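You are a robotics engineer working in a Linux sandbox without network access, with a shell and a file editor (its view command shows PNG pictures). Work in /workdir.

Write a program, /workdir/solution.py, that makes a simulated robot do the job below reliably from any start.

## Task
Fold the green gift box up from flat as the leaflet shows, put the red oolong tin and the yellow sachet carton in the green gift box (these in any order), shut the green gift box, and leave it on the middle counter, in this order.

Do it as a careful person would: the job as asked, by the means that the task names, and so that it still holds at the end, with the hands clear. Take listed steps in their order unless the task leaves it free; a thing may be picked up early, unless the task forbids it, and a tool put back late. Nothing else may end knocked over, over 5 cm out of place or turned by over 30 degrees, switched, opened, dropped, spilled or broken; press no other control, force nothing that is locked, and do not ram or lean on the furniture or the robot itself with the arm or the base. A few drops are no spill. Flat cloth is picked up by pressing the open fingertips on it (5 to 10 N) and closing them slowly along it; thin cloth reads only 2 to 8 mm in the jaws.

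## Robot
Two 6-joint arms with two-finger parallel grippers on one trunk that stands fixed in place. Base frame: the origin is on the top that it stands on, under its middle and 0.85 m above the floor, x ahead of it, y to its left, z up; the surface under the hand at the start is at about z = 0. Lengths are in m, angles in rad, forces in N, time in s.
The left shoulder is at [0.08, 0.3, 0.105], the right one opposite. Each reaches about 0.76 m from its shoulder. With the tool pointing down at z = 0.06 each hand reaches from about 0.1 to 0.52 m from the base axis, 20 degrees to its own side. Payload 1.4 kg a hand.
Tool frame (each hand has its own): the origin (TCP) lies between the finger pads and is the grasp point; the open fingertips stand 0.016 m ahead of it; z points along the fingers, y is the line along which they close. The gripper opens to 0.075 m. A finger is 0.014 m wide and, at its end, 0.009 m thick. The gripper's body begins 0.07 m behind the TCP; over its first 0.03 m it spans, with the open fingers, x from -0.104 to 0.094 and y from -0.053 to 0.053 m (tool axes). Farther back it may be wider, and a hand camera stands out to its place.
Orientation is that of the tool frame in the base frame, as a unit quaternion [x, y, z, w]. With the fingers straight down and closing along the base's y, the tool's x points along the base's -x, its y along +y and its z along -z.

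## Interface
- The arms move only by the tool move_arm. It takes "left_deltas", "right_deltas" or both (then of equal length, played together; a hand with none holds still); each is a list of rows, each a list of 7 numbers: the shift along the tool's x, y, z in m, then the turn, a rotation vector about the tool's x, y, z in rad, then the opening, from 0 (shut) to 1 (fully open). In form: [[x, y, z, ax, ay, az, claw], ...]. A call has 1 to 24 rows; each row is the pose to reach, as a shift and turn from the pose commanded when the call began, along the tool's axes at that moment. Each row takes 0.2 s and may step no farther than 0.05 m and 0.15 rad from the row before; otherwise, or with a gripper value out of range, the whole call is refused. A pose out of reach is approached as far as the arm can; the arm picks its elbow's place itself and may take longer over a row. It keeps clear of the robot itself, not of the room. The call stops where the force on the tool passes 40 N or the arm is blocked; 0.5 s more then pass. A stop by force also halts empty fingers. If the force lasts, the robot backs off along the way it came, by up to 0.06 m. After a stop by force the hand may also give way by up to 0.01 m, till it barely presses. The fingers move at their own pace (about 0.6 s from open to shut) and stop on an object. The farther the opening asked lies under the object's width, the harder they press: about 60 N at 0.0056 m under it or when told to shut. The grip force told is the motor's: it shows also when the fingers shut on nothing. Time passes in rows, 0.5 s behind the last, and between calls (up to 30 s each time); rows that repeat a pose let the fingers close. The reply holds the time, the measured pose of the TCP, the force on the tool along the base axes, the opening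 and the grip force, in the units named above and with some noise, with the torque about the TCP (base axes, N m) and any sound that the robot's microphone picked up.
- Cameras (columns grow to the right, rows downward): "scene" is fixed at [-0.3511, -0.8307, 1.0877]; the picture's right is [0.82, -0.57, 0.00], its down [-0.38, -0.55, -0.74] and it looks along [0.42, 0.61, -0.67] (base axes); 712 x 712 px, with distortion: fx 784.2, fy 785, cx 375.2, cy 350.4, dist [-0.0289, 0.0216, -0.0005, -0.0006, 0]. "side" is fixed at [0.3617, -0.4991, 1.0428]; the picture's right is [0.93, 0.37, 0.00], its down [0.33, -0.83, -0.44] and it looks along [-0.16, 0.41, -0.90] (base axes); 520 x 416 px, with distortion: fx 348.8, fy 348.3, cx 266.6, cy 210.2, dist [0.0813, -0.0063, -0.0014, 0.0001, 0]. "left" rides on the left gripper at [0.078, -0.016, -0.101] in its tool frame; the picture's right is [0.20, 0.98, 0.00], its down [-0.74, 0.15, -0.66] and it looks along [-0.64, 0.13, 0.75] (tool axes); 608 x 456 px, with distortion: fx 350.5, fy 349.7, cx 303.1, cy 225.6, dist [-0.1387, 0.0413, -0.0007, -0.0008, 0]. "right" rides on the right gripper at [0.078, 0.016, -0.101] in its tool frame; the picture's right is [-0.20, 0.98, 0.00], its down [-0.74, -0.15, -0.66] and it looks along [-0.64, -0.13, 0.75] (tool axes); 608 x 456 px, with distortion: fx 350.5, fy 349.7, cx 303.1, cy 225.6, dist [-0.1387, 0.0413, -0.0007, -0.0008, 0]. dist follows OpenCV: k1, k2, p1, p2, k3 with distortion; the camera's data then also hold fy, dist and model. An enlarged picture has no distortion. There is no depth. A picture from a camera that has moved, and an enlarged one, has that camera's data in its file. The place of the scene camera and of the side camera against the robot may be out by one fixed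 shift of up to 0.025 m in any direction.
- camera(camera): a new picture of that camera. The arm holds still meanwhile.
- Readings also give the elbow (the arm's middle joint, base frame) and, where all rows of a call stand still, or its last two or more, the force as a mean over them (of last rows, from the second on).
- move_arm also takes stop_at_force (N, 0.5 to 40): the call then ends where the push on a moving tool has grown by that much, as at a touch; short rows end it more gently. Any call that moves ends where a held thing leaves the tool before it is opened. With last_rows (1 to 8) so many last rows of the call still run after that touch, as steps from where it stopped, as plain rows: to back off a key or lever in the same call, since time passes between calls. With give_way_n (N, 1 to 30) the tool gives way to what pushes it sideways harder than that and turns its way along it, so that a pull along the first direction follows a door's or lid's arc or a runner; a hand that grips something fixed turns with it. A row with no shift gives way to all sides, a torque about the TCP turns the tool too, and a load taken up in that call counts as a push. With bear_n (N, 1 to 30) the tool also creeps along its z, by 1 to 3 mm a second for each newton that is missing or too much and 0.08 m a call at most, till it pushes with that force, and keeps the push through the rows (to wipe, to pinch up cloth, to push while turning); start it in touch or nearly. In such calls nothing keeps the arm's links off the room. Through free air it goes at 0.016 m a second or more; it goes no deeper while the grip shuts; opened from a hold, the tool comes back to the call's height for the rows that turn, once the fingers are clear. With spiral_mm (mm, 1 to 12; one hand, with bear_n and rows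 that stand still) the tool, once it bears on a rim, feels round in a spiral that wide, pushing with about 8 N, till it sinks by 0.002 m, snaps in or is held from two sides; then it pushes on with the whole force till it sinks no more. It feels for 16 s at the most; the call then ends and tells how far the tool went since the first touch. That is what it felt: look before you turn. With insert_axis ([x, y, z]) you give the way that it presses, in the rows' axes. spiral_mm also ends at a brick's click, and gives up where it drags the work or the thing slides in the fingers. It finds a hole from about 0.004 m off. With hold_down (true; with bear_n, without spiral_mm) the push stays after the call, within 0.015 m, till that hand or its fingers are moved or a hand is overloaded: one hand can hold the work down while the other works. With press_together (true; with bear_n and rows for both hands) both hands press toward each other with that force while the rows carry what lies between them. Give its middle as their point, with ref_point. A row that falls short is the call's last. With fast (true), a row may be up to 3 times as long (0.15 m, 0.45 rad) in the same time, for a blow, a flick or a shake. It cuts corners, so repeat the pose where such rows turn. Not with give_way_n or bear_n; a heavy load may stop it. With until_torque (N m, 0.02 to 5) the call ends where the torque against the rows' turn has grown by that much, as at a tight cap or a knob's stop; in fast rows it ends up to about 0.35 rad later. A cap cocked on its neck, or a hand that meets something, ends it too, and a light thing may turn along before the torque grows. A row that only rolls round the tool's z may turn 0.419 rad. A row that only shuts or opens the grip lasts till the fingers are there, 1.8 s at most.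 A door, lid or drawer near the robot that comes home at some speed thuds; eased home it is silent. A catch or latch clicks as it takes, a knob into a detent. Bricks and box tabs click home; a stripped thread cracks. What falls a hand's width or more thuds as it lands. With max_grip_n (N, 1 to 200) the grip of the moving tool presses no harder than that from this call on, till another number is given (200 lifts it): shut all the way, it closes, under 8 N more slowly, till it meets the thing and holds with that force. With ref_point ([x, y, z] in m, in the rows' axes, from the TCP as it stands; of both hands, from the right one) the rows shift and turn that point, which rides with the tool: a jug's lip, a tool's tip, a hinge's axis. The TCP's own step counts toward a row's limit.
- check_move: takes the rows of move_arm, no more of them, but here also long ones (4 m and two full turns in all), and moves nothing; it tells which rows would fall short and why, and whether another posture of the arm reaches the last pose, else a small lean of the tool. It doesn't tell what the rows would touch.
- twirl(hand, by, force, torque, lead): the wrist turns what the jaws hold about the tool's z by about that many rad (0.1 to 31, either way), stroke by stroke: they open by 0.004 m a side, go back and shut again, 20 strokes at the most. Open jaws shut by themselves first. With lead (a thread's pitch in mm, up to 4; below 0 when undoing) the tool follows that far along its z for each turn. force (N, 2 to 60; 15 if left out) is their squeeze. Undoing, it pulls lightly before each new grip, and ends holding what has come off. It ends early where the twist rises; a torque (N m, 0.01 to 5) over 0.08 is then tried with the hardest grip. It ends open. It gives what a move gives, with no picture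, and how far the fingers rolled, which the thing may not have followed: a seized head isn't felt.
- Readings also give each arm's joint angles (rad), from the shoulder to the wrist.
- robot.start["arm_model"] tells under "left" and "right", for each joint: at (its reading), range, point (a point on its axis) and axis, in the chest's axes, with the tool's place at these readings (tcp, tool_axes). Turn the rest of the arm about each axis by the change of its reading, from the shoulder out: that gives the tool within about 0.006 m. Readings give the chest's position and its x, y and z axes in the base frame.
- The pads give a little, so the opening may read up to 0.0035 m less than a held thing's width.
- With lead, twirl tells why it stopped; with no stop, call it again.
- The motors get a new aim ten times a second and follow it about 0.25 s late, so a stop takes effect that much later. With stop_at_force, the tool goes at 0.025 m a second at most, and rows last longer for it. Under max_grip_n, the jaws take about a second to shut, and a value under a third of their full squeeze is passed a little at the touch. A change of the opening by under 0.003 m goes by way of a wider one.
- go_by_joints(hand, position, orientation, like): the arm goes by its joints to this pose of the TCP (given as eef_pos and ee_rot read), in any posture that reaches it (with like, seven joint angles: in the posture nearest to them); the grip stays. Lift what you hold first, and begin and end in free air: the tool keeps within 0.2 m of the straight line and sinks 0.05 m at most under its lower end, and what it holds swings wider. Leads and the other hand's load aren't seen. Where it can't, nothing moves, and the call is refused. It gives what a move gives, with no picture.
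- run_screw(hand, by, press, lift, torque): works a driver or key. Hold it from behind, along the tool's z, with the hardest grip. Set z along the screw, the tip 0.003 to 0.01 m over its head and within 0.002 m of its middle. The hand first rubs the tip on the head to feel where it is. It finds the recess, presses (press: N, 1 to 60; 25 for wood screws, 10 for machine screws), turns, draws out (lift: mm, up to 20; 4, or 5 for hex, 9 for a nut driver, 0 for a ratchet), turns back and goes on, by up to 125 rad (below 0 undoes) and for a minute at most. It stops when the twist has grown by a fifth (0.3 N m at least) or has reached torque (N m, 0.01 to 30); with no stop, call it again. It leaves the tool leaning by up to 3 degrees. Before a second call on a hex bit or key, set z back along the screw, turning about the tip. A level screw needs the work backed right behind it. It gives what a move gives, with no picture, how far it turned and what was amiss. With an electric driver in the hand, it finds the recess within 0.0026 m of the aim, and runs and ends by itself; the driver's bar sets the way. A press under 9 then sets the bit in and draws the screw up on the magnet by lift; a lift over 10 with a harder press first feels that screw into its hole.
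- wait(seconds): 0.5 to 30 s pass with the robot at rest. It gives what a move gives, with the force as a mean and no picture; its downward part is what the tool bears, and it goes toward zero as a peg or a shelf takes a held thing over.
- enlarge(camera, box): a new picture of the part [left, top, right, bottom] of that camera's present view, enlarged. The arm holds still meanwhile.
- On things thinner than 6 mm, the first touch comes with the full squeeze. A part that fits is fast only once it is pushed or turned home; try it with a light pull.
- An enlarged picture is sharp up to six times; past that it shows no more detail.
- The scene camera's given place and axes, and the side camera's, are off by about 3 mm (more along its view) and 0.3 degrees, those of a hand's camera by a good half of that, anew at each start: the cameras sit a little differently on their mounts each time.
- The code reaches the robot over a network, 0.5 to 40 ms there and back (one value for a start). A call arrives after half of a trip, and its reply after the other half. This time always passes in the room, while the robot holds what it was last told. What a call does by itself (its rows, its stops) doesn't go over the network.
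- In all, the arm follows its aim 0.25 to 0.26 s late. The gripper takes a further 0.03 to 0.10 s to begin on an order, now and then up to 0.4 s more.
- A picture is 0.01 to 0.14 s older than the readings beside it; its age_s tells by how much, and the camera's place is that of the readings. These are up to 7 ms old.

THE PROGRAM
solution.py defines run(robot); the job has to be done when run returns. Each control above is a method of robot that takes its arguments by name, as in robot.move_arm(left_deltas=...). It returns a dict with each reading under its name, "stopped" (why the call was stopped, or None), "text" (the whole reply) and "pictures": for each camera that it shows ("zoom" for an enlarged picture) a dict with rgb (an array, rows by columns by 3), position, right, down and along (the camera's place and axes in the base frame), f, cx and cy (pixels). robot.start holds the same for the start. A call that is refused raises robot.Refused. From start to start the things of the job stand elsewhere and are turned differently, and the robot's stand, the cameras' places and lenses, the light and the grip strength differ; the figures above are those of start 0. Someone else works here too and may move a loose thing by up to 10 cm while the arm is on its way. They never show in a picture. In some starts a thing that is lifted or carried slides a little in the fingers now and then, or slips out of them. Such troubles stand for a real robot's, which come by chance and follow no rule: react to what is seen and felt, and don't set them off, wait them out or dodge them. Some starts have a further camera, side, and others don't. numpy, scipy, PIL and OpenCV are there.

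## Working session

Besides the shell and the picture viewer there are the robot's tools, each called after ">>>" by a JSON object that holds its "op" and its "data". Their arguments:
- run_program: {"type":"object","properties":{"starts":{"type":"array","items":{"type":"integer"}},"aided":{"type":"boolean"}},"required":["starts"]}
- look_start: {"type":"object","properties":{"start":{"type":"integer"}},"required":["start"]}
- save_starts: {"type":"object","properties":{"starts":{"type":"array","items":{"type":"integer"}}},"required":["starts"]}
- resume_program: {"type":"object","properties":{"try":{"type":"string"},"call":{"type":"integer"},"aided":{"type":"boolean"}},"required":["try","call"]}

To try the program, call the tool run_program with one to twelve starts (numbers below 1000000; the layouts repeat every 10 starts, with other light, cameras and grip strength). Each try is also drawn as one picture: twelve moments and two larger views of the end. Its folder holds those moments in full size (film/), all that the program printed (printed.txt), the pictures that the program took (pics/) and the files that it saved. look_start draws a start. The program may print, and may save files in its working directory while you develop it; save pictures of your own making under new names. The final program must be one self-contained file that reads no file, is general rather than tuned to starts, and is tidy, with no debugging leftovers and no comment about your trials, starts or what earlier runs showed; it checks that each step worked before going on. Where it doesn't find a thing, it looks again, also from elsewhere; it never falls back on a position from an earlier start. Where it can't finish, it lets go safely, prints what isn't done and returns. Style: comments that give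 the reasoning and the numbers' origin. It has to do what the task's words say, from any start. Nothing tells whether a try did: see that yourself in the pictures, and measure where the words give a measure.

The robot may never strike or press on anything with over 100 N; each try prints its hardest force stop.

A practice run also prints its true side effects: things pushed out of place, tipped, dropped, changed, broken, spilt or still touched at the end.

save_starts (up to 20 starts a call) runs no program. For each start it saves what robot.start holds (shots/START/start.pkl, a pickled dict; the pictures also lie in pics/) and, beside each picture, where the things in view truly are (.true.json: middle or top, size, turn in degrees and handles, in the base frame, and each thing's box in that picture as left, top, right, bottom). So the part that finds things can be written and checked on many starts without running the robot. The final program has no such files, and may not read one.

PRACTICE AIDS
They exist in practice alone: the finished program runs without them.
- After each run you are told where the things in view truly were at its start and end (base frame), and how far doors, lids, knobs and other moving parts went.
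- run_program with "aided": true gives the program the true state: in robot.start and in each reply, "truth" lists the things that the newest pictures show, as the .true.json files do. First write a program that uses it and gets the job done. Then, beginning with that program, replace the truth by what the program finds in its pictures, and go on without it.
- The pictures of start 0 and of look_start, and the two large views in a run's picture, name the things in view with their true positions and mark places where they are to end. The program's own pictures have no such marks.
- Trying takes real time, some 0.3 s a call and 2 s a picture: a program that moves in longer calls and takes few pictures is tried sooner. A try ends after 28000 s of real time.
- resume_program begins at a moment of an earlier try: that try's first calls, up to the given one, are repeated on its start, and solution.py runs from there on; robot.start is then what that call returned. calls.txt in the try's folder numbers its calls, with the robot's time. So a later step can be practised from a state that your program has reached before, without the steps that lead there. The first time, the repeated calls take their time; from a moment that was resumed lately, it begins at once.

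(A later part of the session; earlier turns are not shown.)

```bash
cd /workdir; cat src/f_job.py
```

```text
# ---------------------------------------------------------------------------------- the steps
# Folded card springs back: a crease held at some angle for five seconds comes to rest at about
# 0.66 x (angle - 12). So each is folded well past the angle that it is to keep. Of several creases
# in a row, the first to break takes all the folding; so the holder is set right beside the one meant.

SETTLE = 5


def rest_angle(folded):
    return .66 * (folded - 12)


class Job(Bench):
    """The steps of the leaflet, and the choice of the next one."""

    # Making room.

    def tuck_is_free(self):
        """Whether a finger fits between the blank's far end and the leaflet, where both hands reach."""
        ends = apply(self.box(), [[TUCK_END, 45, 0], [TUCK_END, -45, 0]])
        return (ends[:, 0].max() < self.before_leaflet(28, 400) and abs(ends[:, 1].mean() - 100) < 35
                and abs(wrap(self.world.state[5])) < 20)

    def plan_pull(self):
        """The corner between lid and wing (a point of the blank), the straight stroke of a fingertip in it that
        best frees the tuck, and where the blank then lies."""
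        strokes, start, plans = grid(range(-100, 21, 6), range(-240, 241, 8), [0]), self.world.state[[0, 1, 5]], []
        ends = np.array([[TUCK_END, 45, 0], [TUCK_END, -45, 0]])
        limit = max(apply(self.box(), ends)[:, 0].max(), self.before_leaflet(20, 420)) + 2
        for side in LETTER:
            # Sliding friction acts at u = 55 with a radius of gyration of 135 mm (from the blank's outline).
            corner = np.array([213, 81.5 * side, 0])
            lever, places, lack = np.cross(Z, corner - 55 * X), np.tile(start, (len(strokes), 1)), 0
            for _ in range(12):
                frames = flats(places)
                step = swing(np.swapaxes(frames, 1, 2), strokes / 12)
                turning = step @ lever / (135 ** 2 + lever @ lever)
                push = step - np.outer(turning, lever)
                places = places + np.c_[swing(frames, push - np.outer(turning, 55 * Y))[:, :2], np.degrees(turning)]
                tips = carry(flats(places)[:, None], ends)
                # The corner takes pushes from straight back to straight across; the leaflet must not be touched.
                lack += np.maximum(push[:, 0], 0) + np.maximum(side * push[:, 1], 0) + np.maximum(tips[..., 0].max(1) - limit, 0)
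            miss = (2 * np.maximum(tips[..., 0].max(1) - self.before_leaflet(42, 380), 0)
                    + np.maximum(abs(tips[..., 1].mean(1) - 98) - 12, 0) + 3 * np.maximum(abs(wrap(places[:, 2])) - 14, 0))
            miss += .8 * abs(wrap(places[:, 2]))
            costs = 20 * lack + miss + .1 * length(strokes) + 99 * (length(strokes) < 10)
            plans.append((costs.min(), side, corner, strokes[np.argmin(costs)], places[np.argmin(costs)]))
        return min(plans)[2:]

    def pull_back(self):
        """A fingertip on the counter, hooked into a corner of the blank, slides and turns it. The hand leans the
        way that it goes: a tip pushed ahead of the hand would jam on the counter."""
        self.release()
        corner, stroke, _ = self.plan_pull()
        beside, B = corner + [6, 6 * np.sign(corner[1]), 0], self.box()
        parked = {hand: self.parking(hand) for hand in HANDS}
        options = [(hand, aimed(bearing(-stroke) + off, tilt, camera))
                   for hand in HANDS for off, tilt, camera in grid((0, -40, 40), (12, 22), range(0, 360, 30))]

        def ease(option):
            poses = [standing(apply(B, beside) + shift, option[1]) for shift in (NIL, stroke)]
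            if option[1][:, 0] @ unit(stroke) < -.45 or min(self.posture(option[0], T)[1] for T in poses) < .05:
                return -99    # the finger's slanting edge would ride up on the card
            return min(self.ease(option[0], T, 0, parked[OTHER[option[0]]]) for T in poses)

        hand, R = max(options, key=ease)
        self.park(OTHER[hand])
        self.approach(hand, standing(beside, B[:3, :3].T @ R), 18 * Z, 0)
        B, (again, new_stroke, place) = self.box(), self.plan_pull()
        stroke = new_stroke if again[1] == corner[1] else stroke
        level = up(self.feel({hand: standing(apply(B, beside), R)})[hand])
        first, last = (level @ standing(apply(B, corner) + shift, R) for shift in (NIL, stroke))
        self.move(hand, way(level @ standing(apply(B, beside), R), force=-2 * Z), way(first, force=unit(stroke) - 2 * Z), last, rest=2)
        off = pose(flat(*place)[:3, :3] @ (beside - corner)) @ last
        self.move(hand, way(up(2) @ off, force=NIL), up(40) @ off, step=10)
        self.world.expect(flat(*place))
        self.look([hand])

    # Raising a flat panel. No finger fits under it, so the back of the shut jaws presses on its
    # end and takes it up by friction. From the counter that holds to 45 degrees, which leaves the
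    # panel ajar; a second pass then sets the fingers lower than the edge and can go all the way.

    def lift_edge(self, hand, crease, along, orientation, angle, holder, force):
        point, axis, out = HINGE[crease]
        panel, reach = {'tuck': ('tuck', TUCK_END - LID_END), 'front': ('front', HEIGHT)}.get(
            crease, ('inner' + crease[-1], INNER_END - OUTER_END))
        start = max(self.world.angles[crease], 0)

        def edge(bent):
            return apply(fold({crease: bent})[panel], point + along * axis + reach * out - CARD / 2 * Z)

        below = np.clip(edge(start)[2] - 2, 0, 13) if start > 6 else 0
        start, level = (start if below else 0), 0

        def touch(bent, off=0, above=0):
            R = orientation(bent)
            lower = below * (Z if bent < 90 else fold({crease: bent})[panel][:3, :3] @ out)
            return at(edge(bent) - lower + off * out + (level + above) * Z, R, [0, -8 * np.sign(R[:, 1] @ out), 16])

        def push(bent):
            return -out * np.interp(bent, [45, 90, 150], [force, 3, 1.5]) + Z * np.interp(bent, [90, 150], [0, -3])

        holder(self.box() @ touch(start, 8, 30))
        self.approach(hand, touch(start, 8), (18 + below) * Z, 0)
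        if below < 4:
            level = self.feel({hand: self.box() @ touch(start, 6, .4)})[hand] + .4
        self.follow(hand, way(touch(start, 6), force=NIL), touch(start), way(force=push(0)), step=3)
        self.follow(hand, touch(start, 0, 2), step=1)
        rising = np.linspace(start + 2, angle, 12)[1:]
        self.follow(hand, *[way(touch(bent), force=push(bent)) for bent in rising], step=4 if angle < 60 else 6)
        self.wait(SETTLE if angle > 100 else 3)
        rest = .9 * rest_angle(angle)
        self.follow(hand, way(touch(angle - 10), force=push(angle) / 3),
                    *[way(touch(bent, 2), force=NIL) for bent in np.linspace(angle - 15, rest, 5)],
                    touch(rest, 10), touch(rest, 10, 30))
        return max(start - 5, -3), rest_angle(angle) - 2, rest_angle(angle) + 14

    def held_by(self, hand, point, R, force):
        """A holder for lift_edge. The other hand goes near its work first, while it still has a way there."""
        def holder(waiting):
            if not self.holds(hand, point):
                self.release()
                self.travel(OTHER[hand], waiting, 0)
                self.pin(hand, point, R, force)
        return holder

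    def lift_tuck(self):
        """The tuck becomes the handle for all that hangs on the back wall."""
        ajar = self.world.angles['tuck'] > 12
        outcome = self.lift_edge('left', 'tuck', 0, lambda bent: aimed(180, -3, 90), 90 if ajar else 46,
                                 self.held_by('right', (160, -35), aimed(20, 35, 290), 25), 5.5 if ajar else 7)
        self.inspect('left', {'tuck': outcome})

    def pinch_tuck(self):
        """Gives the grip's pose in the tuck's frame. A tuck that leans out is set upright by the shutting jaws."""
        self.release()
        self.park('right')
        angles = self.world.angles
        upright = max(angles['tuck'], 90 - angles['back'] - angles['lid'])
        grip = inv(fold({'tuck': 90})['tuck']) @ at(HINGE['tuck'][0] + [0, 3, 14], aimed(0, 0, 90))
        T = fold({**angles, 'tuck': upright})['tuck'] @ grip
        wide = pose([28 * np.sin(np.radians(upright - angles['tuck'])) + 2, 0, 0]) @ T
        self.approach('left', wide, 45 * Z, 68)
        self.follow('left', wide, step=12)
        self.shut_on_card('left', T, 'tuck', step=3)
        self.world.expect(angles={'tuck': upright})
        return T

    def front_place(self):
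        """Turned like this, the blank's front lies clear of the post and the raised lid clear of the leaflet."""
        return flat(self.before_leaflet(175, 213), 40, -28)

    def slide(self, hand, T, to):
        self.follow(hand, T, box=to, step=12, twist=2.3, rest=1)
        self.world.expect(to)

    def raise_lid(self):
        """Bends the back crease by the tuck, which makes the blank short enough to be slid out from under the post."""
        T = self.pinch_tuck()
        start = self.world.angles['back']
        self.slide('left', T, flat(self.before_leaflet(270, 125), 90, 0))
        self.holder = None    # the left hand keeps its pinch while the right one pins a side flap
        self.pin('right', (25, -170), aimed(90, 20, 180), 25)
        back, tuck = HINGE['back'][0], HINGE['tuck'][0]
        grip = about(back, start * Y) @ inv(self.box()) @ self.arms['left'].meant

        def raised(angle, pull):
            # The tuck is let out and the hand leant over, or the wrist would run out of travel;
            # a pull of 2 mm keeps lid and back wall in line.
            return (about(back, -angle * Y) @ pose([pull * min(1, angle / 20), 0, 0])
                    @ about(tuck, np.interp(angle, [0, 30, 100], [0, 20, 65]) * Y)
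                    @ about(tuck + 15 * Z, -np.interp(angle, [30, 70], [0, 15]) * X) @ grip)

        self.follow('left', *[raised(angle, 2) for angle in np.linspace(start, 85, 13)[1:]], step=10)
        self.wait(SETTLE)
        self.follow('left', *[raised(angle, 0) for angle in np.linspace(85, 48, 5)[1:]], step=10)
        self.world.expect(angles={'back': 45, 'tuck': 58})
        self.release()
        self.holder = 'left', 'tuck'
        self.park('right')
        self.slide('left', raised(48, 0), self.front_place())
        self.release()
        self.inspect('left', {'back': (-3, 38, 60), 'tuck': (20, 48, 80), 'lid': (-12, 0, 45)})

    def slide_by_tuck(self):
        self.slide('left', self.pinch_tuck(), self.front_place())
        self.release()
        self.inspect('left', {'tuck': (20, 50, 80)})

    # Leaflet, picture 2: front and back walls.

    def lift_front(self):
        def orientation(bent):    # leaning aside keeps the wrist off the raised lid
            return turn(X, -np.interp(bent, [45, 90, 120], [0, 25, 30])) @ aimed(0, np.interp(bent, [45, 90, 144], [-3, 0, 15]), 90)

        ajar = self.world.angles['front'] > 12
        outcome = self.lift_edge('left', 'front', 38, orientation, 144 if ajar else 46,
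                                 self.held_by('right', (8, -35), aimed(140, 28, 260), 28), 6 if ajar else 8)
        if ajar:
            self.release()
        self.inspect('left', {'front': outcome, 'front earL': (-20, -5, 10)} if ajar else {'front': outcome})

    def fold_back(self):
        """Pinched by its ear, the back wall can be folded against the counter. Past 137 degrees the ears
        bear on the floor, and a fingertip of the other hand presses it on to about 149."""
        self.release()
        self.park('left')
        start, to = self.world.angles['back'], flat(self.before_leaflet(135, 255), 50, 0)
        z, x = unit([-.669, .743, 0]), unit([-.743, -.669, 0])    # in the ear's plane, 42 degrees off its length
        grip = at([HALF_DEPTH + 38, -98, CARD / 2], np.c_[x, np.cross(z, x), z])
        self.pinch('right', fold({'back': start})['back'] @ grip, 'back ear', 55, 30)
        B = self.box()
        self.move('right', *[way(mix(B, to, min((angle - start) / 45, 1)) @ fold({'back': angle})['back'] @ grip, force=-3 * Z)
                             for angle in np.linspace(start, 137, 9)[1:]], step=10, rest=1)
        self.world.expect(to, {'back': 133, 'lid': 0})
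        self.look(ranges={'back': (100, 145), 'lid': (-25, 15)})
        angles = self.world.angles

        def press(angle):
            return against({**angles, 'back': angle}, 'back', (HALF_DEPTH + 50, 45), aimed(270, 15, 200))

        self.approach('left', press(angles['back'] - 4), [8, 0, 20], 0)
        self.follow('left', press(angles['back'] - 4), way(press(angles['back']), force=-3 * Z), step=4)
        self.release()
        self.follow('left', *[way(press(angle), force=-6 * Z) for angle in (145, 151, 156)], step=3)
        self.wait(SETTLE + 1)
        self.follow('left', way(press(140), force=NIL), press(125), pose([5, 5, 0]) @ press(110),
                    pose([15, 30, 0]) @ press(100), pose([20, 90, 15]) @ press(100), step=10)
        self.world.expect(angles={'back earL': -12, 'back earR': -12, 'lid': 0, 'back': 85})
        self.park('right')
        self.inspect('left', {'back': (40, 85, 110), 'front': (50, 82, 100), 'lid': (-20, 0, 25), 'tuck': (20, 48, 70)})

    # Pictures 3 to 5, one side after the other: the hand of that side works and the other one holds.

    def side_place(self, side):
        return flat(self.before_leaflet(135, 242), -35 * side, 0)

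    def break_top(self, side):
        """The crease over the outer wall must be broken first. Else the inner wall alone folds, and lands on the ears."""
        hand, other, k = HAND_AT[side], HAND_AT[-side], LETTER[side]
        point = (-10, 101 * side)
        if not self.holds(other, point) and np.any(np.greater(gap(self.box(), self.side_place(side)), (18, 8))):
            self.release()
            self.park(hand)
            self.hold_front(other, self.side_place(side), 2)
        outcome = self.lift_edge(hand, 'top' + k, -20 * side, lambda bent: aimed(270, -3, 180, side), 50,
                                 self.held_by(other, point, aimed(45, 36, 195, side), 22), 6)
        self.inspect(hand, {'top' + k: outcome, 'inner' + k: (-5, 1, 30), 'outer' + k: (-3, 0, 30)})

    def fold_ear(self, side, wall):
        """Pushes low on the ear: higher up, the push would tip its wall over instead."""
        hand, ear = HAND_AT[side], f'{wall} ear{LETTER[side]}'
        self.hold_front(HAND_AT[-side], self.side_place(side))
        # fold, and the hand's azimuth, tilt and camera that keep it clear of the lid and the other hand
        table = {'back': [(0, 308, 45, 220), (45, 308, 45, 218), (90, 305, 45, 218), (120, 300, 46, 222), (150, 300, 46, 225)],
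                 'front': [(0, 325, 35, 205), (45, 320, 35, 220), (90, 310, 35, 225), (120, 300, 35, 232), (150, 290, 35, 235)]}[wall]
        start, point = self.world.angles[ear], ((HALF_DEPTH + 11) * (1 if wall == 'back' else -1), side * (EAR_FOOT + 40))

        def push(angle, force=0):
< truncated lines 260-366 >
...f.follow(hand, up(60) @ T, step=20)
        self.inspect(hand, {chain[0]: (25, 89, 96), chain[2]: (0, 96, 105), chain[1]: (15, 83, 95)})
        outer, top, inner = (self.world.angles[name] for name in chain)
        if outer > 82 and outer + top + inner > 250:
            self.world.locked.update({chain[0]: 90, chain[1]: 83, chain[2]: 96, 'front ear' + k: 89, 'back ear' + k: 89})
            for _ in range(2):
                if self.clicks == clicks:
                    self.seat_tab(side)

    def seat_tab(self, side):
        """A tab that has not clicked stands on the rim of its slot: press on the wall's top, and rock it."""
        hand = HAND_AT[side]
        T = standing([-4, 79 * side, HEIGHT + CARD], turn(X, -25 * side) @ aimed(0, 30, 180))
        self.approach(hand, T, 14 * Z, 0)
        self.follow(hand, T, way(force=-20 * Z), *[way(force=push * Y - 20 * Z) for push in (3, -3, 3, -3, 0)], step=4, rest=1)
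        self.follow(hand, way(T, force=NIL), up(30) @ T)
        self.look([hand])

    # The items.

    def in_the_way(self, name):
        """Whether it lies where the blank is slid about: within 285 mm of the middle between the arms."""
        T = self.world.items.get(name)
        return T is None or np.min(abs(apply(T, grid((-.5, .5), (-.5, .5), [0]) * ITEMS[name])[:, 1])) < 285

    def pick(self, name):
        """Grips an item across its width. Gives the hand, its tilt, and how far off the middle it grips (towards its camera)."""
        self.release()
        T = self.locate(name)
        hand = 'left' if T[1, 3] > 0 else 'right'
        self.park(OTHER[hand])

        def grips(T):
            return [(at([*T[:2, 3], 7] + off * heading(camera), aimed(camera + 180, tilt, camera)), tilt, off)
                    for tilt, camera, off in grid((12, 0, 24), bearing(T[:3, 0]) + np.array([0, 180]), (0, -18, 18))]

        def ease(option):
            return self.ease(hand, option[0], OPEN) - abs(option[1] - 12) / 4 - abs(option[2]) / 3

        for _ in range(4):
            self.travel(hand, up(55) @ max(grips(T), key=ease)[0], OPEN)
            before, T = T, self.locate(name, hand)
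            G, tilt, off = max(grips(T), key=lambda option: ease(option) - gap(option[0], self.tool(hand))[1])
            if norm((T - before)[:2, 3]) < 15 and gap(G, self.tool(hand))[1] < 20:
                break
        else:
            raise Trouble(f'the {name} does not keep still')
        self.move(hand, up(35) @ G, step=10, rest=1)
        self.move(hand, G, stop_at_force=22)
        self.move(hand, way(G, 0), rest=5, max_grip_n=20)
        self.check_grip(hand, name)
        self.note_item(name, None)
        self.arms[hand].load = name
        self.move(hand, up(45) @ G, step=10)
        self.check_grip(hand, name)
        return hand, tilt, off

    def check_grip(self, hand, name):
        if abs(self.width(hand) - ITEMS[name][1]) > 6:
            raise Trouble(f'the {name} is not in the jaws')

    def unhand(self, hand):
        self.arms[hand].load = None
        self.move(hand, way(opening=min(self.width(hand) + 8, OPEN)), rest=4, max_grip_n=200)

    def put_down(self, hand, tilt=12):
        """Lays what the hand holds on the counter, outside the arm's foot and clear of the blank."""
        name, side = self.arms[hand].load, SIGN[hand]
        G = max((at([x, y * side, 7.5], aimed(yaw, tilt, 180 + yaw, side)) for y, x, yaw in grid((400, 440), (260, 300), (30, 0, 60))),
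                key=lambda G: self.ease(hand, G, OPEN))
        self.travel(hand, up(35) @ G)
        self.move(hand, G, step=6, rest=1)
        self.unhand(hand)
        self.move(hand, way(up(60) @ G, OPEN), step=12)
        self.note_item(name, pose([*G[:2, 3], ITEMS[name][2] / 2], turn(Z, bearing(G[:3, 0]))))
        self.locate(name, hand)

    def set_aside(self, name):
        if name not in self.world.items:
            self.locate(name)
        if self.in_the_way(name):
            hand, tilt, _ = self.pick(name)
            self.put_down(hand, tilt)
            self.park(hand)

    def find_inside(self, name, hand):
        """The item's pose in the box's frame, or None if it isn't seen there."""
        height = CARD + sum(ITEMS[other][2] for other in self.packed)
        spots = apply(self.box(), grid((-20, 0, 20), (-40, -20, 0, 20, 40), [height + 17]))
        self.face(hand, spots.mean(0), spots, lambda rays: rays.any(1).sum())
        views = self.look([hand])
        T = self.world.find_item(views + [self.view(source, spots, 90) for source in self.fixed], name, spots.mean(0), height)
        return None if T is None else inv(self.box()) @ T

    def pack(self, name):
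        """The open jaws would not fit in the box, so the item is let go 25 mm over its place, under the
        overhang of the tuck. It comes in from the front, with the hand leant back."""
        self.release()
        self.park(*HANDS)
        self.look()
        hand, tilt, off = self.pick(name)
        side = SIGN[hand]
        G = at([7, (off - 4) * side, 35], turn(Y, -14) @ aimed(270, tilt, 90, side))
        over, outside = pose([-22, 0, 55]) @ G, pose([-82, 0, 65]) @ G
        self.approach(hand, outside, NIL, None)
        self.check_grip(hand, name)
        self.follow(hand, over, G, rest=1)
        self.unhand(hand)
        self.follow(hand, over, outside, step=12)
        if self.find_inside(name, hand) is not None:
            self.packed.append(name)
        self.park(hand)

    # Pictures 6 and 7: the wings, and the lid with its tuck.

    def fold_wing(self, side):
        """From the side, the front finger sweeps the wing round while the other one passes behind the lid;
        then the jaws squeeze it flat on the lid."""
        hand, wing = HAND_AT[side], 'wing' + LETTER[side]
        if not self.holds(HAND_AT[-side], 'front wall'):
            self.release()
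            self.park(hand)
        self.hold_front(HAND_AT[-side], flat(self.before_leaflet(135, 235), -20 * side, 0), 8)
        now, R = self.world.angles, aimed(270, 68, 90, side)

        def sweep(angle, back, lid, reach, force):
            angles, point = {**now, wing: angle, 'back': back, 'lid': lid}, (148, side * (WING_FOOT + reach))
            opening = np.clip(72 - apply(fold(angles)[wing], [*point, 0])[0], 0, 62) if angle > 30 else 0
            T = against(angles, wing, point, R, opening, [0, -np.sign(R[0, 1]) * (opening / 2 + 4), 16])
            return way(T, opening, force * inward(angles, wing))

        def squeeze(ahead, opening):
            return way(at(apply(fold({'back': 87})['lid'], [150, 46 * side, CARD]) - ahead * X, R), opening, NIL)

        # The lid yields to the push until the wing's crease breaks, and to the other side afterwards.
        keys = [(12, 90, 6, 32, 3), (28, 90, 10, 34, 4.5), (50, 90, 8, 36, 3.5), (70, 90, 4, 34, 2.5),
                (90, 89, 0, 32, 2), (112, 87, -3, 31, 2), (132, 86, -5, 30, 3)]
        first = sweep(now[wing], now['back'], now['lid'], 30, 0)
        behind = pose(-6 * inward(now, wing)) @ first[0]
        self.approach(hand, behind, [5, 45 * side, 15], first[1])
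        self.follow(hand, behind, step=6)
        self.follow(hand, first, *[sweep(*key) for key in keys if key[0] > now[wing] + 8], step=7)
        for opening in (22, 9):
            self.follow(hand, squeeze(opening / 2 - 3, opening), step=5, rest=3)
        self.wait(SETTLE)
        T = squeeze(24, 68)
        self.follow(hand, T, step=35, rest=2)
        self.follow(hand, T[0] @ up(-70))
        self.inspect(hand, {wing: (-10, 92, 130), 'lid': (-15, 0, 30), 'tuck': (20, 48, 80)})

    def shut_lid(self):
        """The jaws straddle the ridge between lid and tuck. Pressing down, the front finger folds the tuck under;
        then the hand swings the lid down with the tuck held in, and at last one finger presses it home."""
        to = flat(self.before_leaflet(125, 245), -28, -20)    # turned so that the right wrist has its travel
        if np.any(np.greater(gap(self.box(), to), (15, 6))) and self.world.angles['lid'] < 20:
            if not self.holds('left', 'front wall'):
                self.release()
                self.park('right')
            self.hold_front('left', to, 2)
        self.release()
        self.park('left')
        self.look()
        now = self.world.angles

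        def astride(lid, tuck, reach, lean, clear, ahead, down):
            poses = fold({'back': 90, 'lid': lid, 'tuck': tuck})
            point, R = apply(poses['tuck'], [LID_END + reach, 0, 0]), turn(Y, lean - lid) @ aimed(270, 24, 90, -1)
            across = R[:, 1] * np.sign(R[0, 1])
            opening = np.clip(apply(inv(poses['lid']), point)[2] / -(across @ poses['lid'][:3, 2]) + clear, 0, OPEN)
            return way(at(point + across * opening / 2, R), opening, [-ahead, 0, -down])

        def press(lid, force):
            R = turn(Y, -28) @ aimed(270, 20, 90, -1)
            point = apply(fold({'back': 90, 'lid': lid})['lid'], [187, 0, 0])
            return way(at(point, R, [0, 35 * np.sign(R[0, 1]), 16]), 70, -force * Z)

        # On the way down the rear finger keeps 14 mm behind the lid, or it would land on the ridge and tip the box.
        lid = now['lid'] + now['back'] - 90
        folding = [(lid, tuck, 38, 8 + (tuck - 45) / 19 + .38 * lid, 14, 0, 2) for tuck in (85, 105, 122) if tuck > now['tuck'] + 5]
        # The tuck's end clears the front wall, at a lid angle of 57, only if it is folded past 107. By then a push
        # would slide the box, so the jaws pinch the ridge by 6 mm instead.
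        swinging = [(5, 118, 38, 14, 0, 1, 3), (18, 116, 38, 18, -1, 2.5, 4), (33, 115, 38, 22, -3, 1.5, 4),
                    (46, 115, 38, 26, -6, .5, 3), (57, 115, 38, 30, -6, 0, 3)]
        entering = [(66, 113, 32, 32, -3, 0, 3), (75, 106, 24, 38, 0, 0, 3)]
        T, opening, _ = astride(lid, now['tuck'], 38, 8 + .38 * lid, 14, 0, 0)
        self.approach('right', up(6) @ T, 15 * Z, opening)
        self.follow('right', up(6) @ T, *[astride(*key) for key in folding + [key for key in swinging if key[0] > lid + 3]], step=6)
        self.follow('right', *[astride(*key) for key in entering], step=6)
        self.follow('right', press(75, 2), step=4, rest=1)
        self.follow('right', press(82, 3), press(90, 3), press(90, 9), step=4, rest=1)
        self.wait(3)
        self.follow('right', press(90, 0), up(60) @ press(90, 0)[0], step=6)
        self.world.expect(angles={'wingL': 90, 'wingR': 90})
        self.inspect('right', {'lid': (-10, 90, 95), 'tuck': (30, 89, 120), 'wingL': (0, 90, 110), 'wingR': (0, 90, 110)})

    # The order of the work.

    def is_shut(self):
        return self.world.angles['back'] + self.world.angles['lid'] > 173

    def next_step(self):
        """The first thing that the box, as last seen, still needs: a method and its arguments, or None."""
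        angles, locked = self.world.angles, self.world.locked
        if not locked:
            for name in ITEMS:
                if self.in_the_way(name):
                    return self.set_aside, name
            if angles['back'] < 26:
                return (self.raise_lid if angles['tuck'] > 36 else self.lift_tuck if self.tuck_is_free() else self.pull_back),
            if angles['front'] < 66 and angles['back'] < 60:
                far = np.any(np.greater(gap(self.box(), self.front_place()), (25, 12)))
                return (self.slide_by_tuck if far else self.lift_front),
            if angles['back'] < 68:
                return self.fold_back,
        for side, k in LETTER.items():
            if 'outer' + k in locked:
                continue
            if angles['outer' + k] + angles['top' + k] + angles['inner' + k] < 11:
                return self.break_top, side
            for wall in ('back', 'front'):
                if angles[f'{wall} ear{k}'] < 68 and angles['outer' + k] < 30:
                    return self.fold_ear, side, wall
            if angles['outer' + k] < 30:
                return self.raise_side, side
            return (self.set_back_upright if angles['back'] < 84 and not locked else self.roll_side), side
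        for name in ('carton', 'tin'):
            if name not in self.packed:
                return self.pack, name
        if not self.is_shut():
            for side, k in LETTER.items():
                if angles['wing' + k] < 76 and angles['lid'] < 20:
                    return self.fold_wing, side
            return self.shut_lid,
        return None

    def let_go(self):
        """Ends every grip and push gently and takes the hands away, whatever else has gone wrong."""
        self.holder = None
        for hand, arm in self.arms.items():
            if arm.load and self.width(hand) < 30:
                arm.load = None
            with contextlib.suppress(Trouble):
                if arm.load:
                    self.put_down(hand)
                self.move(hand, way(self.tool(hand), force=NIL), max_grip_n=200)
                self.withdraw(hand, min(self.width(hand) + 25, OPEN) if self.width(hand) > .7 else 0, 35)
        for hand in HANDS:
            with contextlib.suppress(Trouble):
                self.park(hand)

    def recover(self):
        """After a mishap nothing is taken for granted: the box is measured again from both sides."""
        self.let_go()
        ranges = {name: (min(angle - 45, 0), max(angle + 45, 95)) for name, angle in self.world.angles.items()}
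        for hand in HANDS:
            points = carry(stacked(fold(self.world.angles, self.world.box))[RIM_PANEL[::3]], RIM_POINT[::3])
            self.face(hand, apply(self.box(), 45 * Z), points, lambda rays: rays.any(1).sum())
        self.look(HANDS, ranges)
        self.park(*HANDS)

    def missing(self):
        checks = {'the box is not folded up': len(self.world.locked) == 10,
                  **{f'the {name} is not in the box': name in self.packed for name in ITEMS},
                  'the lid is not shut': self.is_shut()}
        return [lack for lack, fine in checks.items() if not fine]

    def work(self):
        """Does step after step, each a few times at most."""
        tries = collections.Counter()
        while step := self.next_step():
            method, *arguments = step
            label = ' '.join([method.__name__, *map(str, arguments)])
            tries[label] += 1
            if tries[label] > 6:
                raise Trouble(f'no way on from {label}')
            try:
                method(*arguments)
            except Trouble as trouble:
                print(f'{label}: {trouble}')
                with contextlib.suppress(Trouble):
                    self.recover()
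        self.release()
        self.park(*HANDS)


def run(robot):
    job = Job(robot)
    try:
        job.get_bearings()
        job.work()
    except Trouble as trouble:
        print('Giving up:', trouble)
        job.let_go()
    print('Not done: ' + '; '.join(job.missing()) if job.missing() else 'The box is folded, packed and shut.')
```

```bash
cd /workdir; sed -n 256,370p src/f_job.py
```

```text
                 'front': [(0, 325, 35, 205), (45, 320, 35, 220), (90, 310, 35, 225), (120, 300, 35, 232), (150, 290, 35, 235)]}[wall]
        start, point = self.world.angles[ear], ((HALF_DEPTH + 11) * (1 if wall == 'back' else -1), side * (EAR_FOOT + 40))

        def push(angle, force=0):
            angles = {'back': 87, 'front': 88, ear: angle}
            return way(against(angles, ear, point, aimed(*blend(angle, table), side)), force=force * inward(angles, ear))

        behind = pose(3 * Z - 6 * push(start, 1.5)[2]) @ push(start)[0]
        self.approach(hand, behind, [0, 10 * side, 18], 0)
        self.follow(hand, behind, step=6)
        self.follow(hand, *[push(angle, 1.5) for angle in np.linspace(start, 136, 13)], step=10)
        self.wait(SETTLE)
        self.follow(hand, *[push(angle) for angle in np.linspace(136, 78, 6)], pose([0, 40 * side, 30]) @ push(78)[0], step=12)
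        self.inspect(hand, {ear: (start - 10, 84, 120)})

    @staticmethod
    def astride_side(side, point, tilt, forward, opening):
        """Jaws that open across a side wall, with the edge of the outer pad at a point."""
        return at(point, turn(X, -side * tilt) @ aimed(0, forward, 180), [0, side * opening / 2, 16])

    def raise_side(self, side):
        """Sets the inner wall upright with one finger, pinches it, and bends the outer wall's foot by it."""
        hand, k = HAND_AT[side], LETTER[side]
        self.hold_front(HAND_AT[-side], self.side_place(side))
        angles = self.world.angles

        def end(top):
            return apply(fold({'outer' + k: angles['outer' + k] * (90 - top) / 70, 'top' + k: top})['inner' + k], [-22, side * INNER_END, 0])

        start = angles['top' + k] + angles['inner' + k]
        below = np.clip(end(start)[2] - 2.5, 0, 13)

        def touch(top, off=0, force=0):
            point = end(top) + [0, side * off, -below]
            opening = np.clip(abs(point[1]) - 132, 18, OPEN)    # the inner finger stays over the outer wall
            return way(self.astride_side(side, point, 3, np.interp(top, [35, 88], [0, 20]), opening), opening, -side * force * Y)

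        def held(outer):
            level = turn(X, -side * 8 * outer / 90)
            crease = apply(fold({'outer' + k: outer})['outer' + k], [-8, side * OUTER_END, CARD / 2])
            return at(crease + 38 * level[:, 2], level @ aimed(0, 20, 180))

        T, opening, _ = touch(start, 7)
        self.approach(hand, T, 22 * Z, opening)
        self.follow(hand, T, step=6)
        self.follow(hand, touch(start), touch(start, force=4), step=3)
        self.follow(hand, *[touch(top, force=np.interp(top, [25, 60, 88], [4, 2.5, 1])) for top in np.linspace(start, 88, 9)[1:]], step=5)
        self.follow(hand, way(held(0), 15, NIL), way(opening=0), step=6, rest=3)
        if self.width(hand) > .7:
            self.follow(hand, *[way(held(outer), force=1.5 * inward({'outer' + k: outer}, 'outer' + k))
                                for outer in np.linspace(0, 90, 9)[1:]], step=7, rest=2)
            self.wait(SETTLE)
            self.follow(hand, *[way(held(outer), force=NIL) for outer in (80, 68, 55)])
        T = inv(self.box()) @ self.arms[hand].meant
        self.follow(hand, way(opening=8), way(up(8) @ T, 45), way(pose([0, 5 * side, 45]) @ T, 52))
        self.inspect(hand, {'outer' + k: (-3, 47, 75), 'top' + k: (-3, 24, 80), 'inner' + k: (-5, 1, 60)})

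    def set_back_upright(self, side):
        """A wall that leans out lifts its ear's corner into the way of the wall that is rolled over it."""
        hand, wing, angles = HAND_AT[side], 'wing' + LETTER[side], self.world.angles
        self.hold_front(HAND_AT[-side], self.side_place(side))

        def push(back):
            return against({**angles, 'back': back}, wing, (150, 88 * side), aimed(262, 42, 175, side))

        behind = pose([8, 0, 0]) @ push(angles['back'])
        self.approach(hand, behind, [10, 25 * side, 15], 0)
        self.follow(hand, behind, push(angles['back']), push(95), step=5, rest=3)
        self.follow(hand, push(78), pose([8, 50 * side, 30]) @ push(78))
        self.inspect(hand, {'back': (60, 88, 100)})

    def roll_side(self, side):
        """One finger sweeps the inner wall up and over the ears; then the jaws, astride the wall, squeeze it home."""
        hand, k = HAND_AT[side], LETTER[side]
        self.hold_front(HAND_AT[-side], self.side_place(side))
        chain = ['outer' + k, 'top' + k, 'inner' + k]
        start = [self.world.angles[name] for name in chain]

        def sweep(angles, tilt, forward, u, opening, force):
            angles, R = dict(zip(chain, angles)), turn(X, -side * tilt) @ aimed(0, forward, 180)
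            T = against(angles, chain[2], (u, side * (TOP_END + 26)), R, opening, [0, -side * (opening / 2 + 4), 16])
            return way(T, opening, force * inward(angles, chain[2]))

        def astride(tilt, opening, depth, outer=90):
            point = apply(fold({chain[0]: outer})[chain[0]], [-4, side * (OUTER_END - depth), 0])
            return way(self.astride_side(side, point, tilt, 33, opening), opening, NIL)

        clicks = self.clicks
        if sum(start) < 150:
            first = sweep(start, 36, 20, -5, 44, 1.5)
            self.approach(hand, pose([0, 7 * side, 0]) @ first[0], [0, 12 * side, 8], 44)
            self.follow(hand, pose([0, 7 * side, 0]) @ first[0], first,
                        *[sweep(np.maximum(angles, start), *rest) for angles, *rest in (
                            ((70, 45, 5), 36, 30, 0, 44, 1.5), ((90, 55, 8), 36, 35, 3, 44, 1.5),
                            ((90, 75, 10), 34, 36, 3, 42, 2.5), ((90, 92, 12), 30, 36, 2, 40, 3))], step=7)
        else:    # rolled over already, but not locked
            self.approach(hand, astride(20, 66, -12, start[0] - 8)[0], 10 * Z, 66)
            self.follow(hand, astride(20, 66, 14, start[0] - 8), astride(20, 50, 18), step=6)
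        if self.world.locked:    # the finished side now holds the walls, and the hands would be too close
            self.release()
            self.park(HAND_AT[-side])
        self.follow(hand, astride(20, 36, 22), astride(8, 30, 30), astride(0, 22, 34), step=6, rest=1)
        self.follow(hand, way(astride(0, 12, 34)[0], 0), step=6, rest=5)
        # The tab has scraped over the floor and pushed the wall's top up. Pressing down while the grip
        # is eased lets it drop into its slot.
        T = self.arms[hand].meant = self.tool(hand)
        self.move(hand, way(T, 0, -18 * Z), rest=1)
        self.move(hand, way(up(-1) @ T, 7), way(up(-3) @ T, 8), way(up(-5) @ T, 9), step=1, rest=2)
        T = astride(0, 9.7, 38)[0]
        self.follow(hand, way(T, 22, NIL), way(T, 60), step=35, rest=3)
        self.follow(hand, up(60) @ T, step=20)
        self.inspect(hand, {chain[0]: (25, 89, 96), chain[2]: (0, 96, 105), chain[1]: (15, 83, 95)})
        outer, top, inner = (self.world.angles[name] for name in chain)
        if outer > 82 and outer + top + inner > 250:
            self.world.locked.update({chain[0]: 90, chain[1]: 83, chain[2]: 96, 'front ear' + k: 89, 'back ear' + k: 89})
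```

```bash
cd /workdir; cat src/e_bench.py
```

```text
# ---------------------------------------------------------------------------------- looking and holding

HAND_AT = {1: 'left', -1: 'right'}
SHUT_TIP = grid((-7, 7), (-8, 8), [16])    # corners of the shut fingertips, as the task gives them


def against(angles, panel, point, R, opening=0, anchor=TIP):
    """The pose (box frame) that has the fingers just touch a panel's outer face, near a point of the blank."""
    T = fold(angles)[panel]
    tool = at(apply(T, [*point, 0]), R, anchor)
    u, v, z = apply(inv(T) @ tool, fingers(opening)).T
    beside, radii = lookup(OUTSIDE[NAMES.index(panel)], u, v), RADII[:IN_FINGERS]
    depth = z + np.sqrt(np.maximum(radii ** 2 - beside ** 2, 0))
    return pose(-T[:3, 2] * np.max(depth[beside < radii], initial=0)) @ tool


def inward(angles, panel):
    """The way (box frame) in which a push folds this panel."""
    return fold(angles)[panel][:3, 2]


def standing(point, R):
    """Shut fingertips with their lowest corner on the level of that point."""
    return up(R[2] @ TIP - np.min(SHUT_TIP @ R[2])) @ at(point, R)


class Bench(Motion):
    """What all steps share: finding things, choosing where to look from, and holding the box."""

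    def __init__(self, robot):
        super().__init__(robot)
        self.holder = None    # the hand that holds the box, and where
        self.packed = []

    def box(self):
        return flat(*self.world.state[[0, 1, 5]])

    def before_leaflet(self, distance, most):
        """An x that keeps this distance from the leaflet's foot."""
        return min(most, self.world.leaflet[0] - distance) if self.world.leaflet else most

    def follow(self, hand, *ways, box=None, **options):
        """Like move, with poses and forces in the box's frame."""
        B = self.box() if box is None else box
        self.move(hand, *[(None if T is None else B @ T, opening, None if force is None else B[:3, :3] @ force)
                          for T, opening, force in map(as_way, ways)], **options)

    def parking(self, hand):
        """Out of the way; stretched out, an arm also hides less from the fixed cameras."""
        options = [at([x, 340 * SIGN[hand], 95], aimed(0, 0, 180)) for x in (370, 300, 230)]
        return options[np.argmax(np.minimum(self.room(hand, [self.posture(hand, T)[0] for T in options], OPEN), 35))]

    def park(self, *hands):
        for hand in hands:
            T = self.parking(hand)
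            if np.any(np.greater(gap(self.tool(hand), T), (25, 10))):
                self.travel(hand, T)

    # Looking.

    def viewpoints(self, hand, target, room=18):
        """Poses with room to spare whose camera has the target in the half of its picture above the fingers."""
        options = []
        for azimuth, elevation, distance in grid(range(0, 360, 30), (32, 46, 60), (230, 290)):
            R = aimed(azimuth + 180, 64 - elevation, azimuth)    # the target lies 26 degrees off the fingers' line
            eye = target + distance * turn(np.cross(heading(azimuth), Z), elevation) @ heading(azimuth)
            T = at(eye, R, self.mounts[hand][:3, 3])
            q, margin = self.posture(hand, T)
            if margin > .16:
                options.append((T, q))
        if not options:
            return []
        spare = self.room(hand, [q for _, q in options], self.arms[hand].opening)
        return [option for option, left in zip(options, spare) if left > room]

    def sight(self, hand, T, points, poses, others):
        """The rays from this hand's camera, were the tool at T, to the points; zero for those it can't see."""
        wide = self.wide[hand]
        wide.pose = T @ self.mounts[hand]
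        rays = points - wide.pose[:3, 3]
        far = norm(rays, axis=1)
        rays, pixels = rays / far[:, None], wide.pixels(points)
        seen = (pixels > 25).all(1) & (pixels < wide.size - 25).all(1) & (cast(poses, wide.pose[:3, 3], rays)[0] > far - 6)
        centres = np.r_[apply(T, np.r_[fingers(self.width(hand)), PALM[:20, :3]]), others] - wide.pose[:3, 3]
        radii, along = np.r_[RADII[:IN_FINGERS + 20], RADII] + 4, rays @ centres.T
        seen &= ~np.any((np.sum(centres ** 2, 1) - along ** 2 < radii ** 2) & (along > 0) & (along < far[:, None]), 1)
        return rays * seen[:, None]

    def face(self, hand, target, points, worth, used=(), room=18):
        """Takes the hand's camera to where the rays to these points are worth most, and not near a posture used
        before. It stays where it is if that is nearly as good."""
        poses, others = fold(self.world.angles, self.world.box), self.body(OTHER[hand])[0]
        here = self.tool(hand), self.posture(hand, self.tool(hand))[0]
        options = [here] + self.viewpoints(hand, target, room)
        merit = np.array([worth(self.sight(hand, T, points, poses, others)) for T, _ in options]) + 1e-6
        merit = merit / merit.max() - [.15 * (i > 0) + .1 * norm(q - here[1]) for i, (_, q) in enumerate(options)]
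        merit += [min([1.3] + [norm(q - old) for old in used]) for _, q in options]
        for best in np.argsort(-merit)[:3]:
            if best == 0 or self.way_is_free(hand, options[best][0]):
                break
        return self.posture(hand, self.tool(hand))[0]

    def way_is_free(self, hand, T):
        try:
            self.travel(hand, T)
        except Blocked:
            return False
        return True

    def look(self, hands=(), ranges=(), earlier=()):
        """Fits the box to enlarged pictures of the fixed cameras and to those of these hands."""
        corners = outlines(fold(self.world.angles, self.world.box)).reshape(-1, 3)
        close = [*earlier, *[self.view(hand) for hand in hands]]
        known = self.world.state.copy(), self.world.covariance.copy()
        views = [self.view(source, corners) for source in self.fixed]
        self.world.update(views + close, dict(ranges))
        if self.world.agreement < POOR_FIT:    # it may have been moved out of the enlarged part
            self.world.state, self.world.covariance = known
            self.world.update([self.view(source, corners, 130) for source in self.fixed] + close, dict(ranges), anew=True)
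        return close

    def inspect(self, hand, outcomes):
        """Measures creases after a step. outcomes gives the least, the likely and the largest angle of each."""
        self.world.expect(angles={name: likely for name, (_, likely, _) in outcomes.items()})
        ranges = {name: (low, high) for name, (low, _, high) in outcomes.items()}
        wanted = list(outcomes)[:2]    # the others merely may have changed on the way
        views, used, panels = [], [], RIM_PANEL[::3]
        for _ in range(3):
            frames = stacked(fold(self.world.angles, self.world.box))[panels]
            points, groups = carry(frames, RIM_POINT[::3]), [panels == NAMES.index(name) for name in wanted]

            def worth(rays):    # a panel's turn shows best in rays along it
                shows = np.sum(np.cross(rays, frames[:, :3, 2]) ** 2, 1)
                return sum(np.sqrt(shows[group].sum()) for group in groups) + .25 * np.sqrt(rays.any(1).sum())

            used.append(self.face(hand, points[np.any(groups, 0)].mean(0), points, worth, used))
            views = self.look([hand], ranges, views)
            if self.world.agreement > POOR_FIT and all(self.world.spread(name) < 4 for name in wanted):
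                return

    def approach(self, hand, T, standoff, opening):
        """Stands off a pose of the box's frame and makes sure that the box is where it was."""
        B = self.box()
        self.travel(hand, B @ pose(standoff) @ T, opening)
        self.look([hand])
        if np.any(np.greater(gap(B, self.box()), (15, 7))):
            raise Trouble('the box is not where it was')
        self.follow(hand, pose(standoff) @ T)

    def get_bearings(self):
        """Finds the blank, and calibrates each arm with its camera's pictures of it from varied postures."""
        world = self.world
        world.find_blank([self.wide[source] for source in self.fixed])
        views = [world.beyond_blank(view) for view in self.wide.values()]
        world.find_leaflet(views)
        for hand in HANDS:    # straight back from where the leaflet and the wall are
            T = self.tool(hand)
            self.move(hand, pose([min(0, 250 - T[0, 3]), 0, 0]) @ T, step=35)
        if world.agreement < GOOD_FIT:
            world.find_blank([self.view(source) for source in self.fixed])
        if world.agreement < POOR_FIT:
            raise Trouble('the flat green box is not to be seen')
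        for hand in HANDS:
            used, good = [], 0
            for u, v in [(200, 0), (150, 100), (0, -150), (150, -100), (0, 150), (-60, 0)] * 2:
                points = apply(world.box, RIM_POINT[::3])
                # Until an arm is calibrated it may be 25 mm off, and the blank's place as much again.
                q = self.face(hand, apply(world.box, [u, v, 0]), points,
                              lambda rays: min(rays.any(1).sum(), 60), used, room=50 if good < 2 else 28)
                if any(norm(q - old) < .2 for old in used):
                    continue
                used.append(q)
                view = self.view(hand)
                if world.calibrate(view):
                    views.append(world.beyond_blank(view))
                    good += 1
                elif len(used) % 2 == 0:
                    self.look(ranges={})
                if good == 6:
                    break
            if good < 3:
                raise Trouble(f'the {hand} arm could not be calibrated')
            self.park(hand)
        self.look()
        wide = [self.view(source) for source in self.fixed]
        world.find_leaflet(views + [world.beyond_blank(view) for view in wide])
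        for name in ITEMS:
            self.note_item(name, world.find_item(wide, name))

    def note_item(self, name, T):
        self.world.items.pop(name, None)
        if T is not None:
            self.world.items[name] = T

    def locate(self, name, hand=None):
        """Looks for an item where it was, then over the whole counter, and then with the hands' cameras too."""
        close, T = [self.view(hand)] if hand else [], self.world.items.get(name)
        if T is not None:
            T = self.world.find_item(close + [self.view(source, T[None, :3, 3], 170) for source in self.fixed], name)
        if T is None:
            T = self.world.find_item(close + [self.view(source) for source in self.fixed], name)
        for x, y in grid((260, 130), (-200, 200, -400, 400)):
            if T is None:
                searcher, spots = HAND_AT[np.sign(y)], grid((-60, 0, 60), (-60, 0, 60), [10]) + [x, y, 0]
                self.face(searcher, np.array([x, y, 0]), spots, lambda rays: rays.any(1).sum())
                T = self.world.find_item([self.view(source) for source in (searcher, *self.fixed)], name)
        self.note_item(name, T)
        if T is None:
            raise Trouble(f'the {name} is not to be seen')
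        return T

    # Holding. The card is too light to stay put while a crease is bent.

    def holds(self, hand, where):
        return self.holder == (hand, where)

    def pin(self, hand, point, R, force):
        """Presses the shut fingertips on a panel that lies flat."""
        if self.holds(hand, point):
            return
        self.release()
        T = standing([*point, CARD], R)
        self.approach(hand, T, 14 * Z, 0)
        self.holder = hand, point
        T = self.box() @ T
        self.move(hand, way(up(self.feel({hand: T})[hand]) @ T, force=-force * Z))

    def pinch(self, hand, T, where, standoff=35, opening=28):
        """Slides the open jaws over a panel and shuts them. T is in the box's frame."""
        self.release()
        self.approach(hand, T, -standoff * T[:3, 2], opening)
        self.follow(hand, T, step=10)
        self.shut_on_card(hand, T, where)

    def shut_on_card(self, hand, T, where, **options):
        self.holder = hand, where
        self.follow(hand, way(T, 0), rest=4, **options)
        if not .7 < self.width(hand) < 7:    # the pads give, so 3 mm of card read less
            raise Trouble(f'the jaws missed the {where}')

    def hold_front(self, hand, to, force=9):
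        """Pinches the front wall from one side, sets it upright, slides the box to a place and presses it down."""
        side = SIGN[hand]
        along = 34 if 'outer' + LETTER[side] in self.world.locked else 48    # clear of a finished side wall

        def grip(angle):
            return about(HINGE['front'][0], HINGE['front'][1] * (angle - 90)) @ at(
                [-HALF_DEPTH, side * along, 39], aimed(270, 38, 90, side))

        if not self.holds(hand, 'front wall'):
            self.pinch(hand, grip(self.world.angles['front']), 'front wall')
        elif gap(self.box(), to)[0] < 25:
            return
        self.follow(hand, way(grip(89), force=-2 * Z), way(force=-force * Z), box=to, step=12, twist=2.3, rest=1)
        self.world.expect(to, {'front': 89})
        self.look()

    def release(self):
        if self.holder:
            (hand, where), self.holder = self.holder, None
            self.withdraw(hand, *((28, 45) if isinstance(where, str) else (0, 22)))

    def withdraw(self, hand, opening, distance):
        """Ends any push, opens the jaws and draws the fingers back along their length, as far as the arm can."""
        T = self.tool(hand)
        while distance > 5 and self.posture(hand, T @ up(-distance))[1] < .03:
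            distance -= 5
        self.move(hand, way(T, force=NIL), way(opening=opening), *[way()] * (2 * (opening > 0)), T @ up(-distance), step=12)
```

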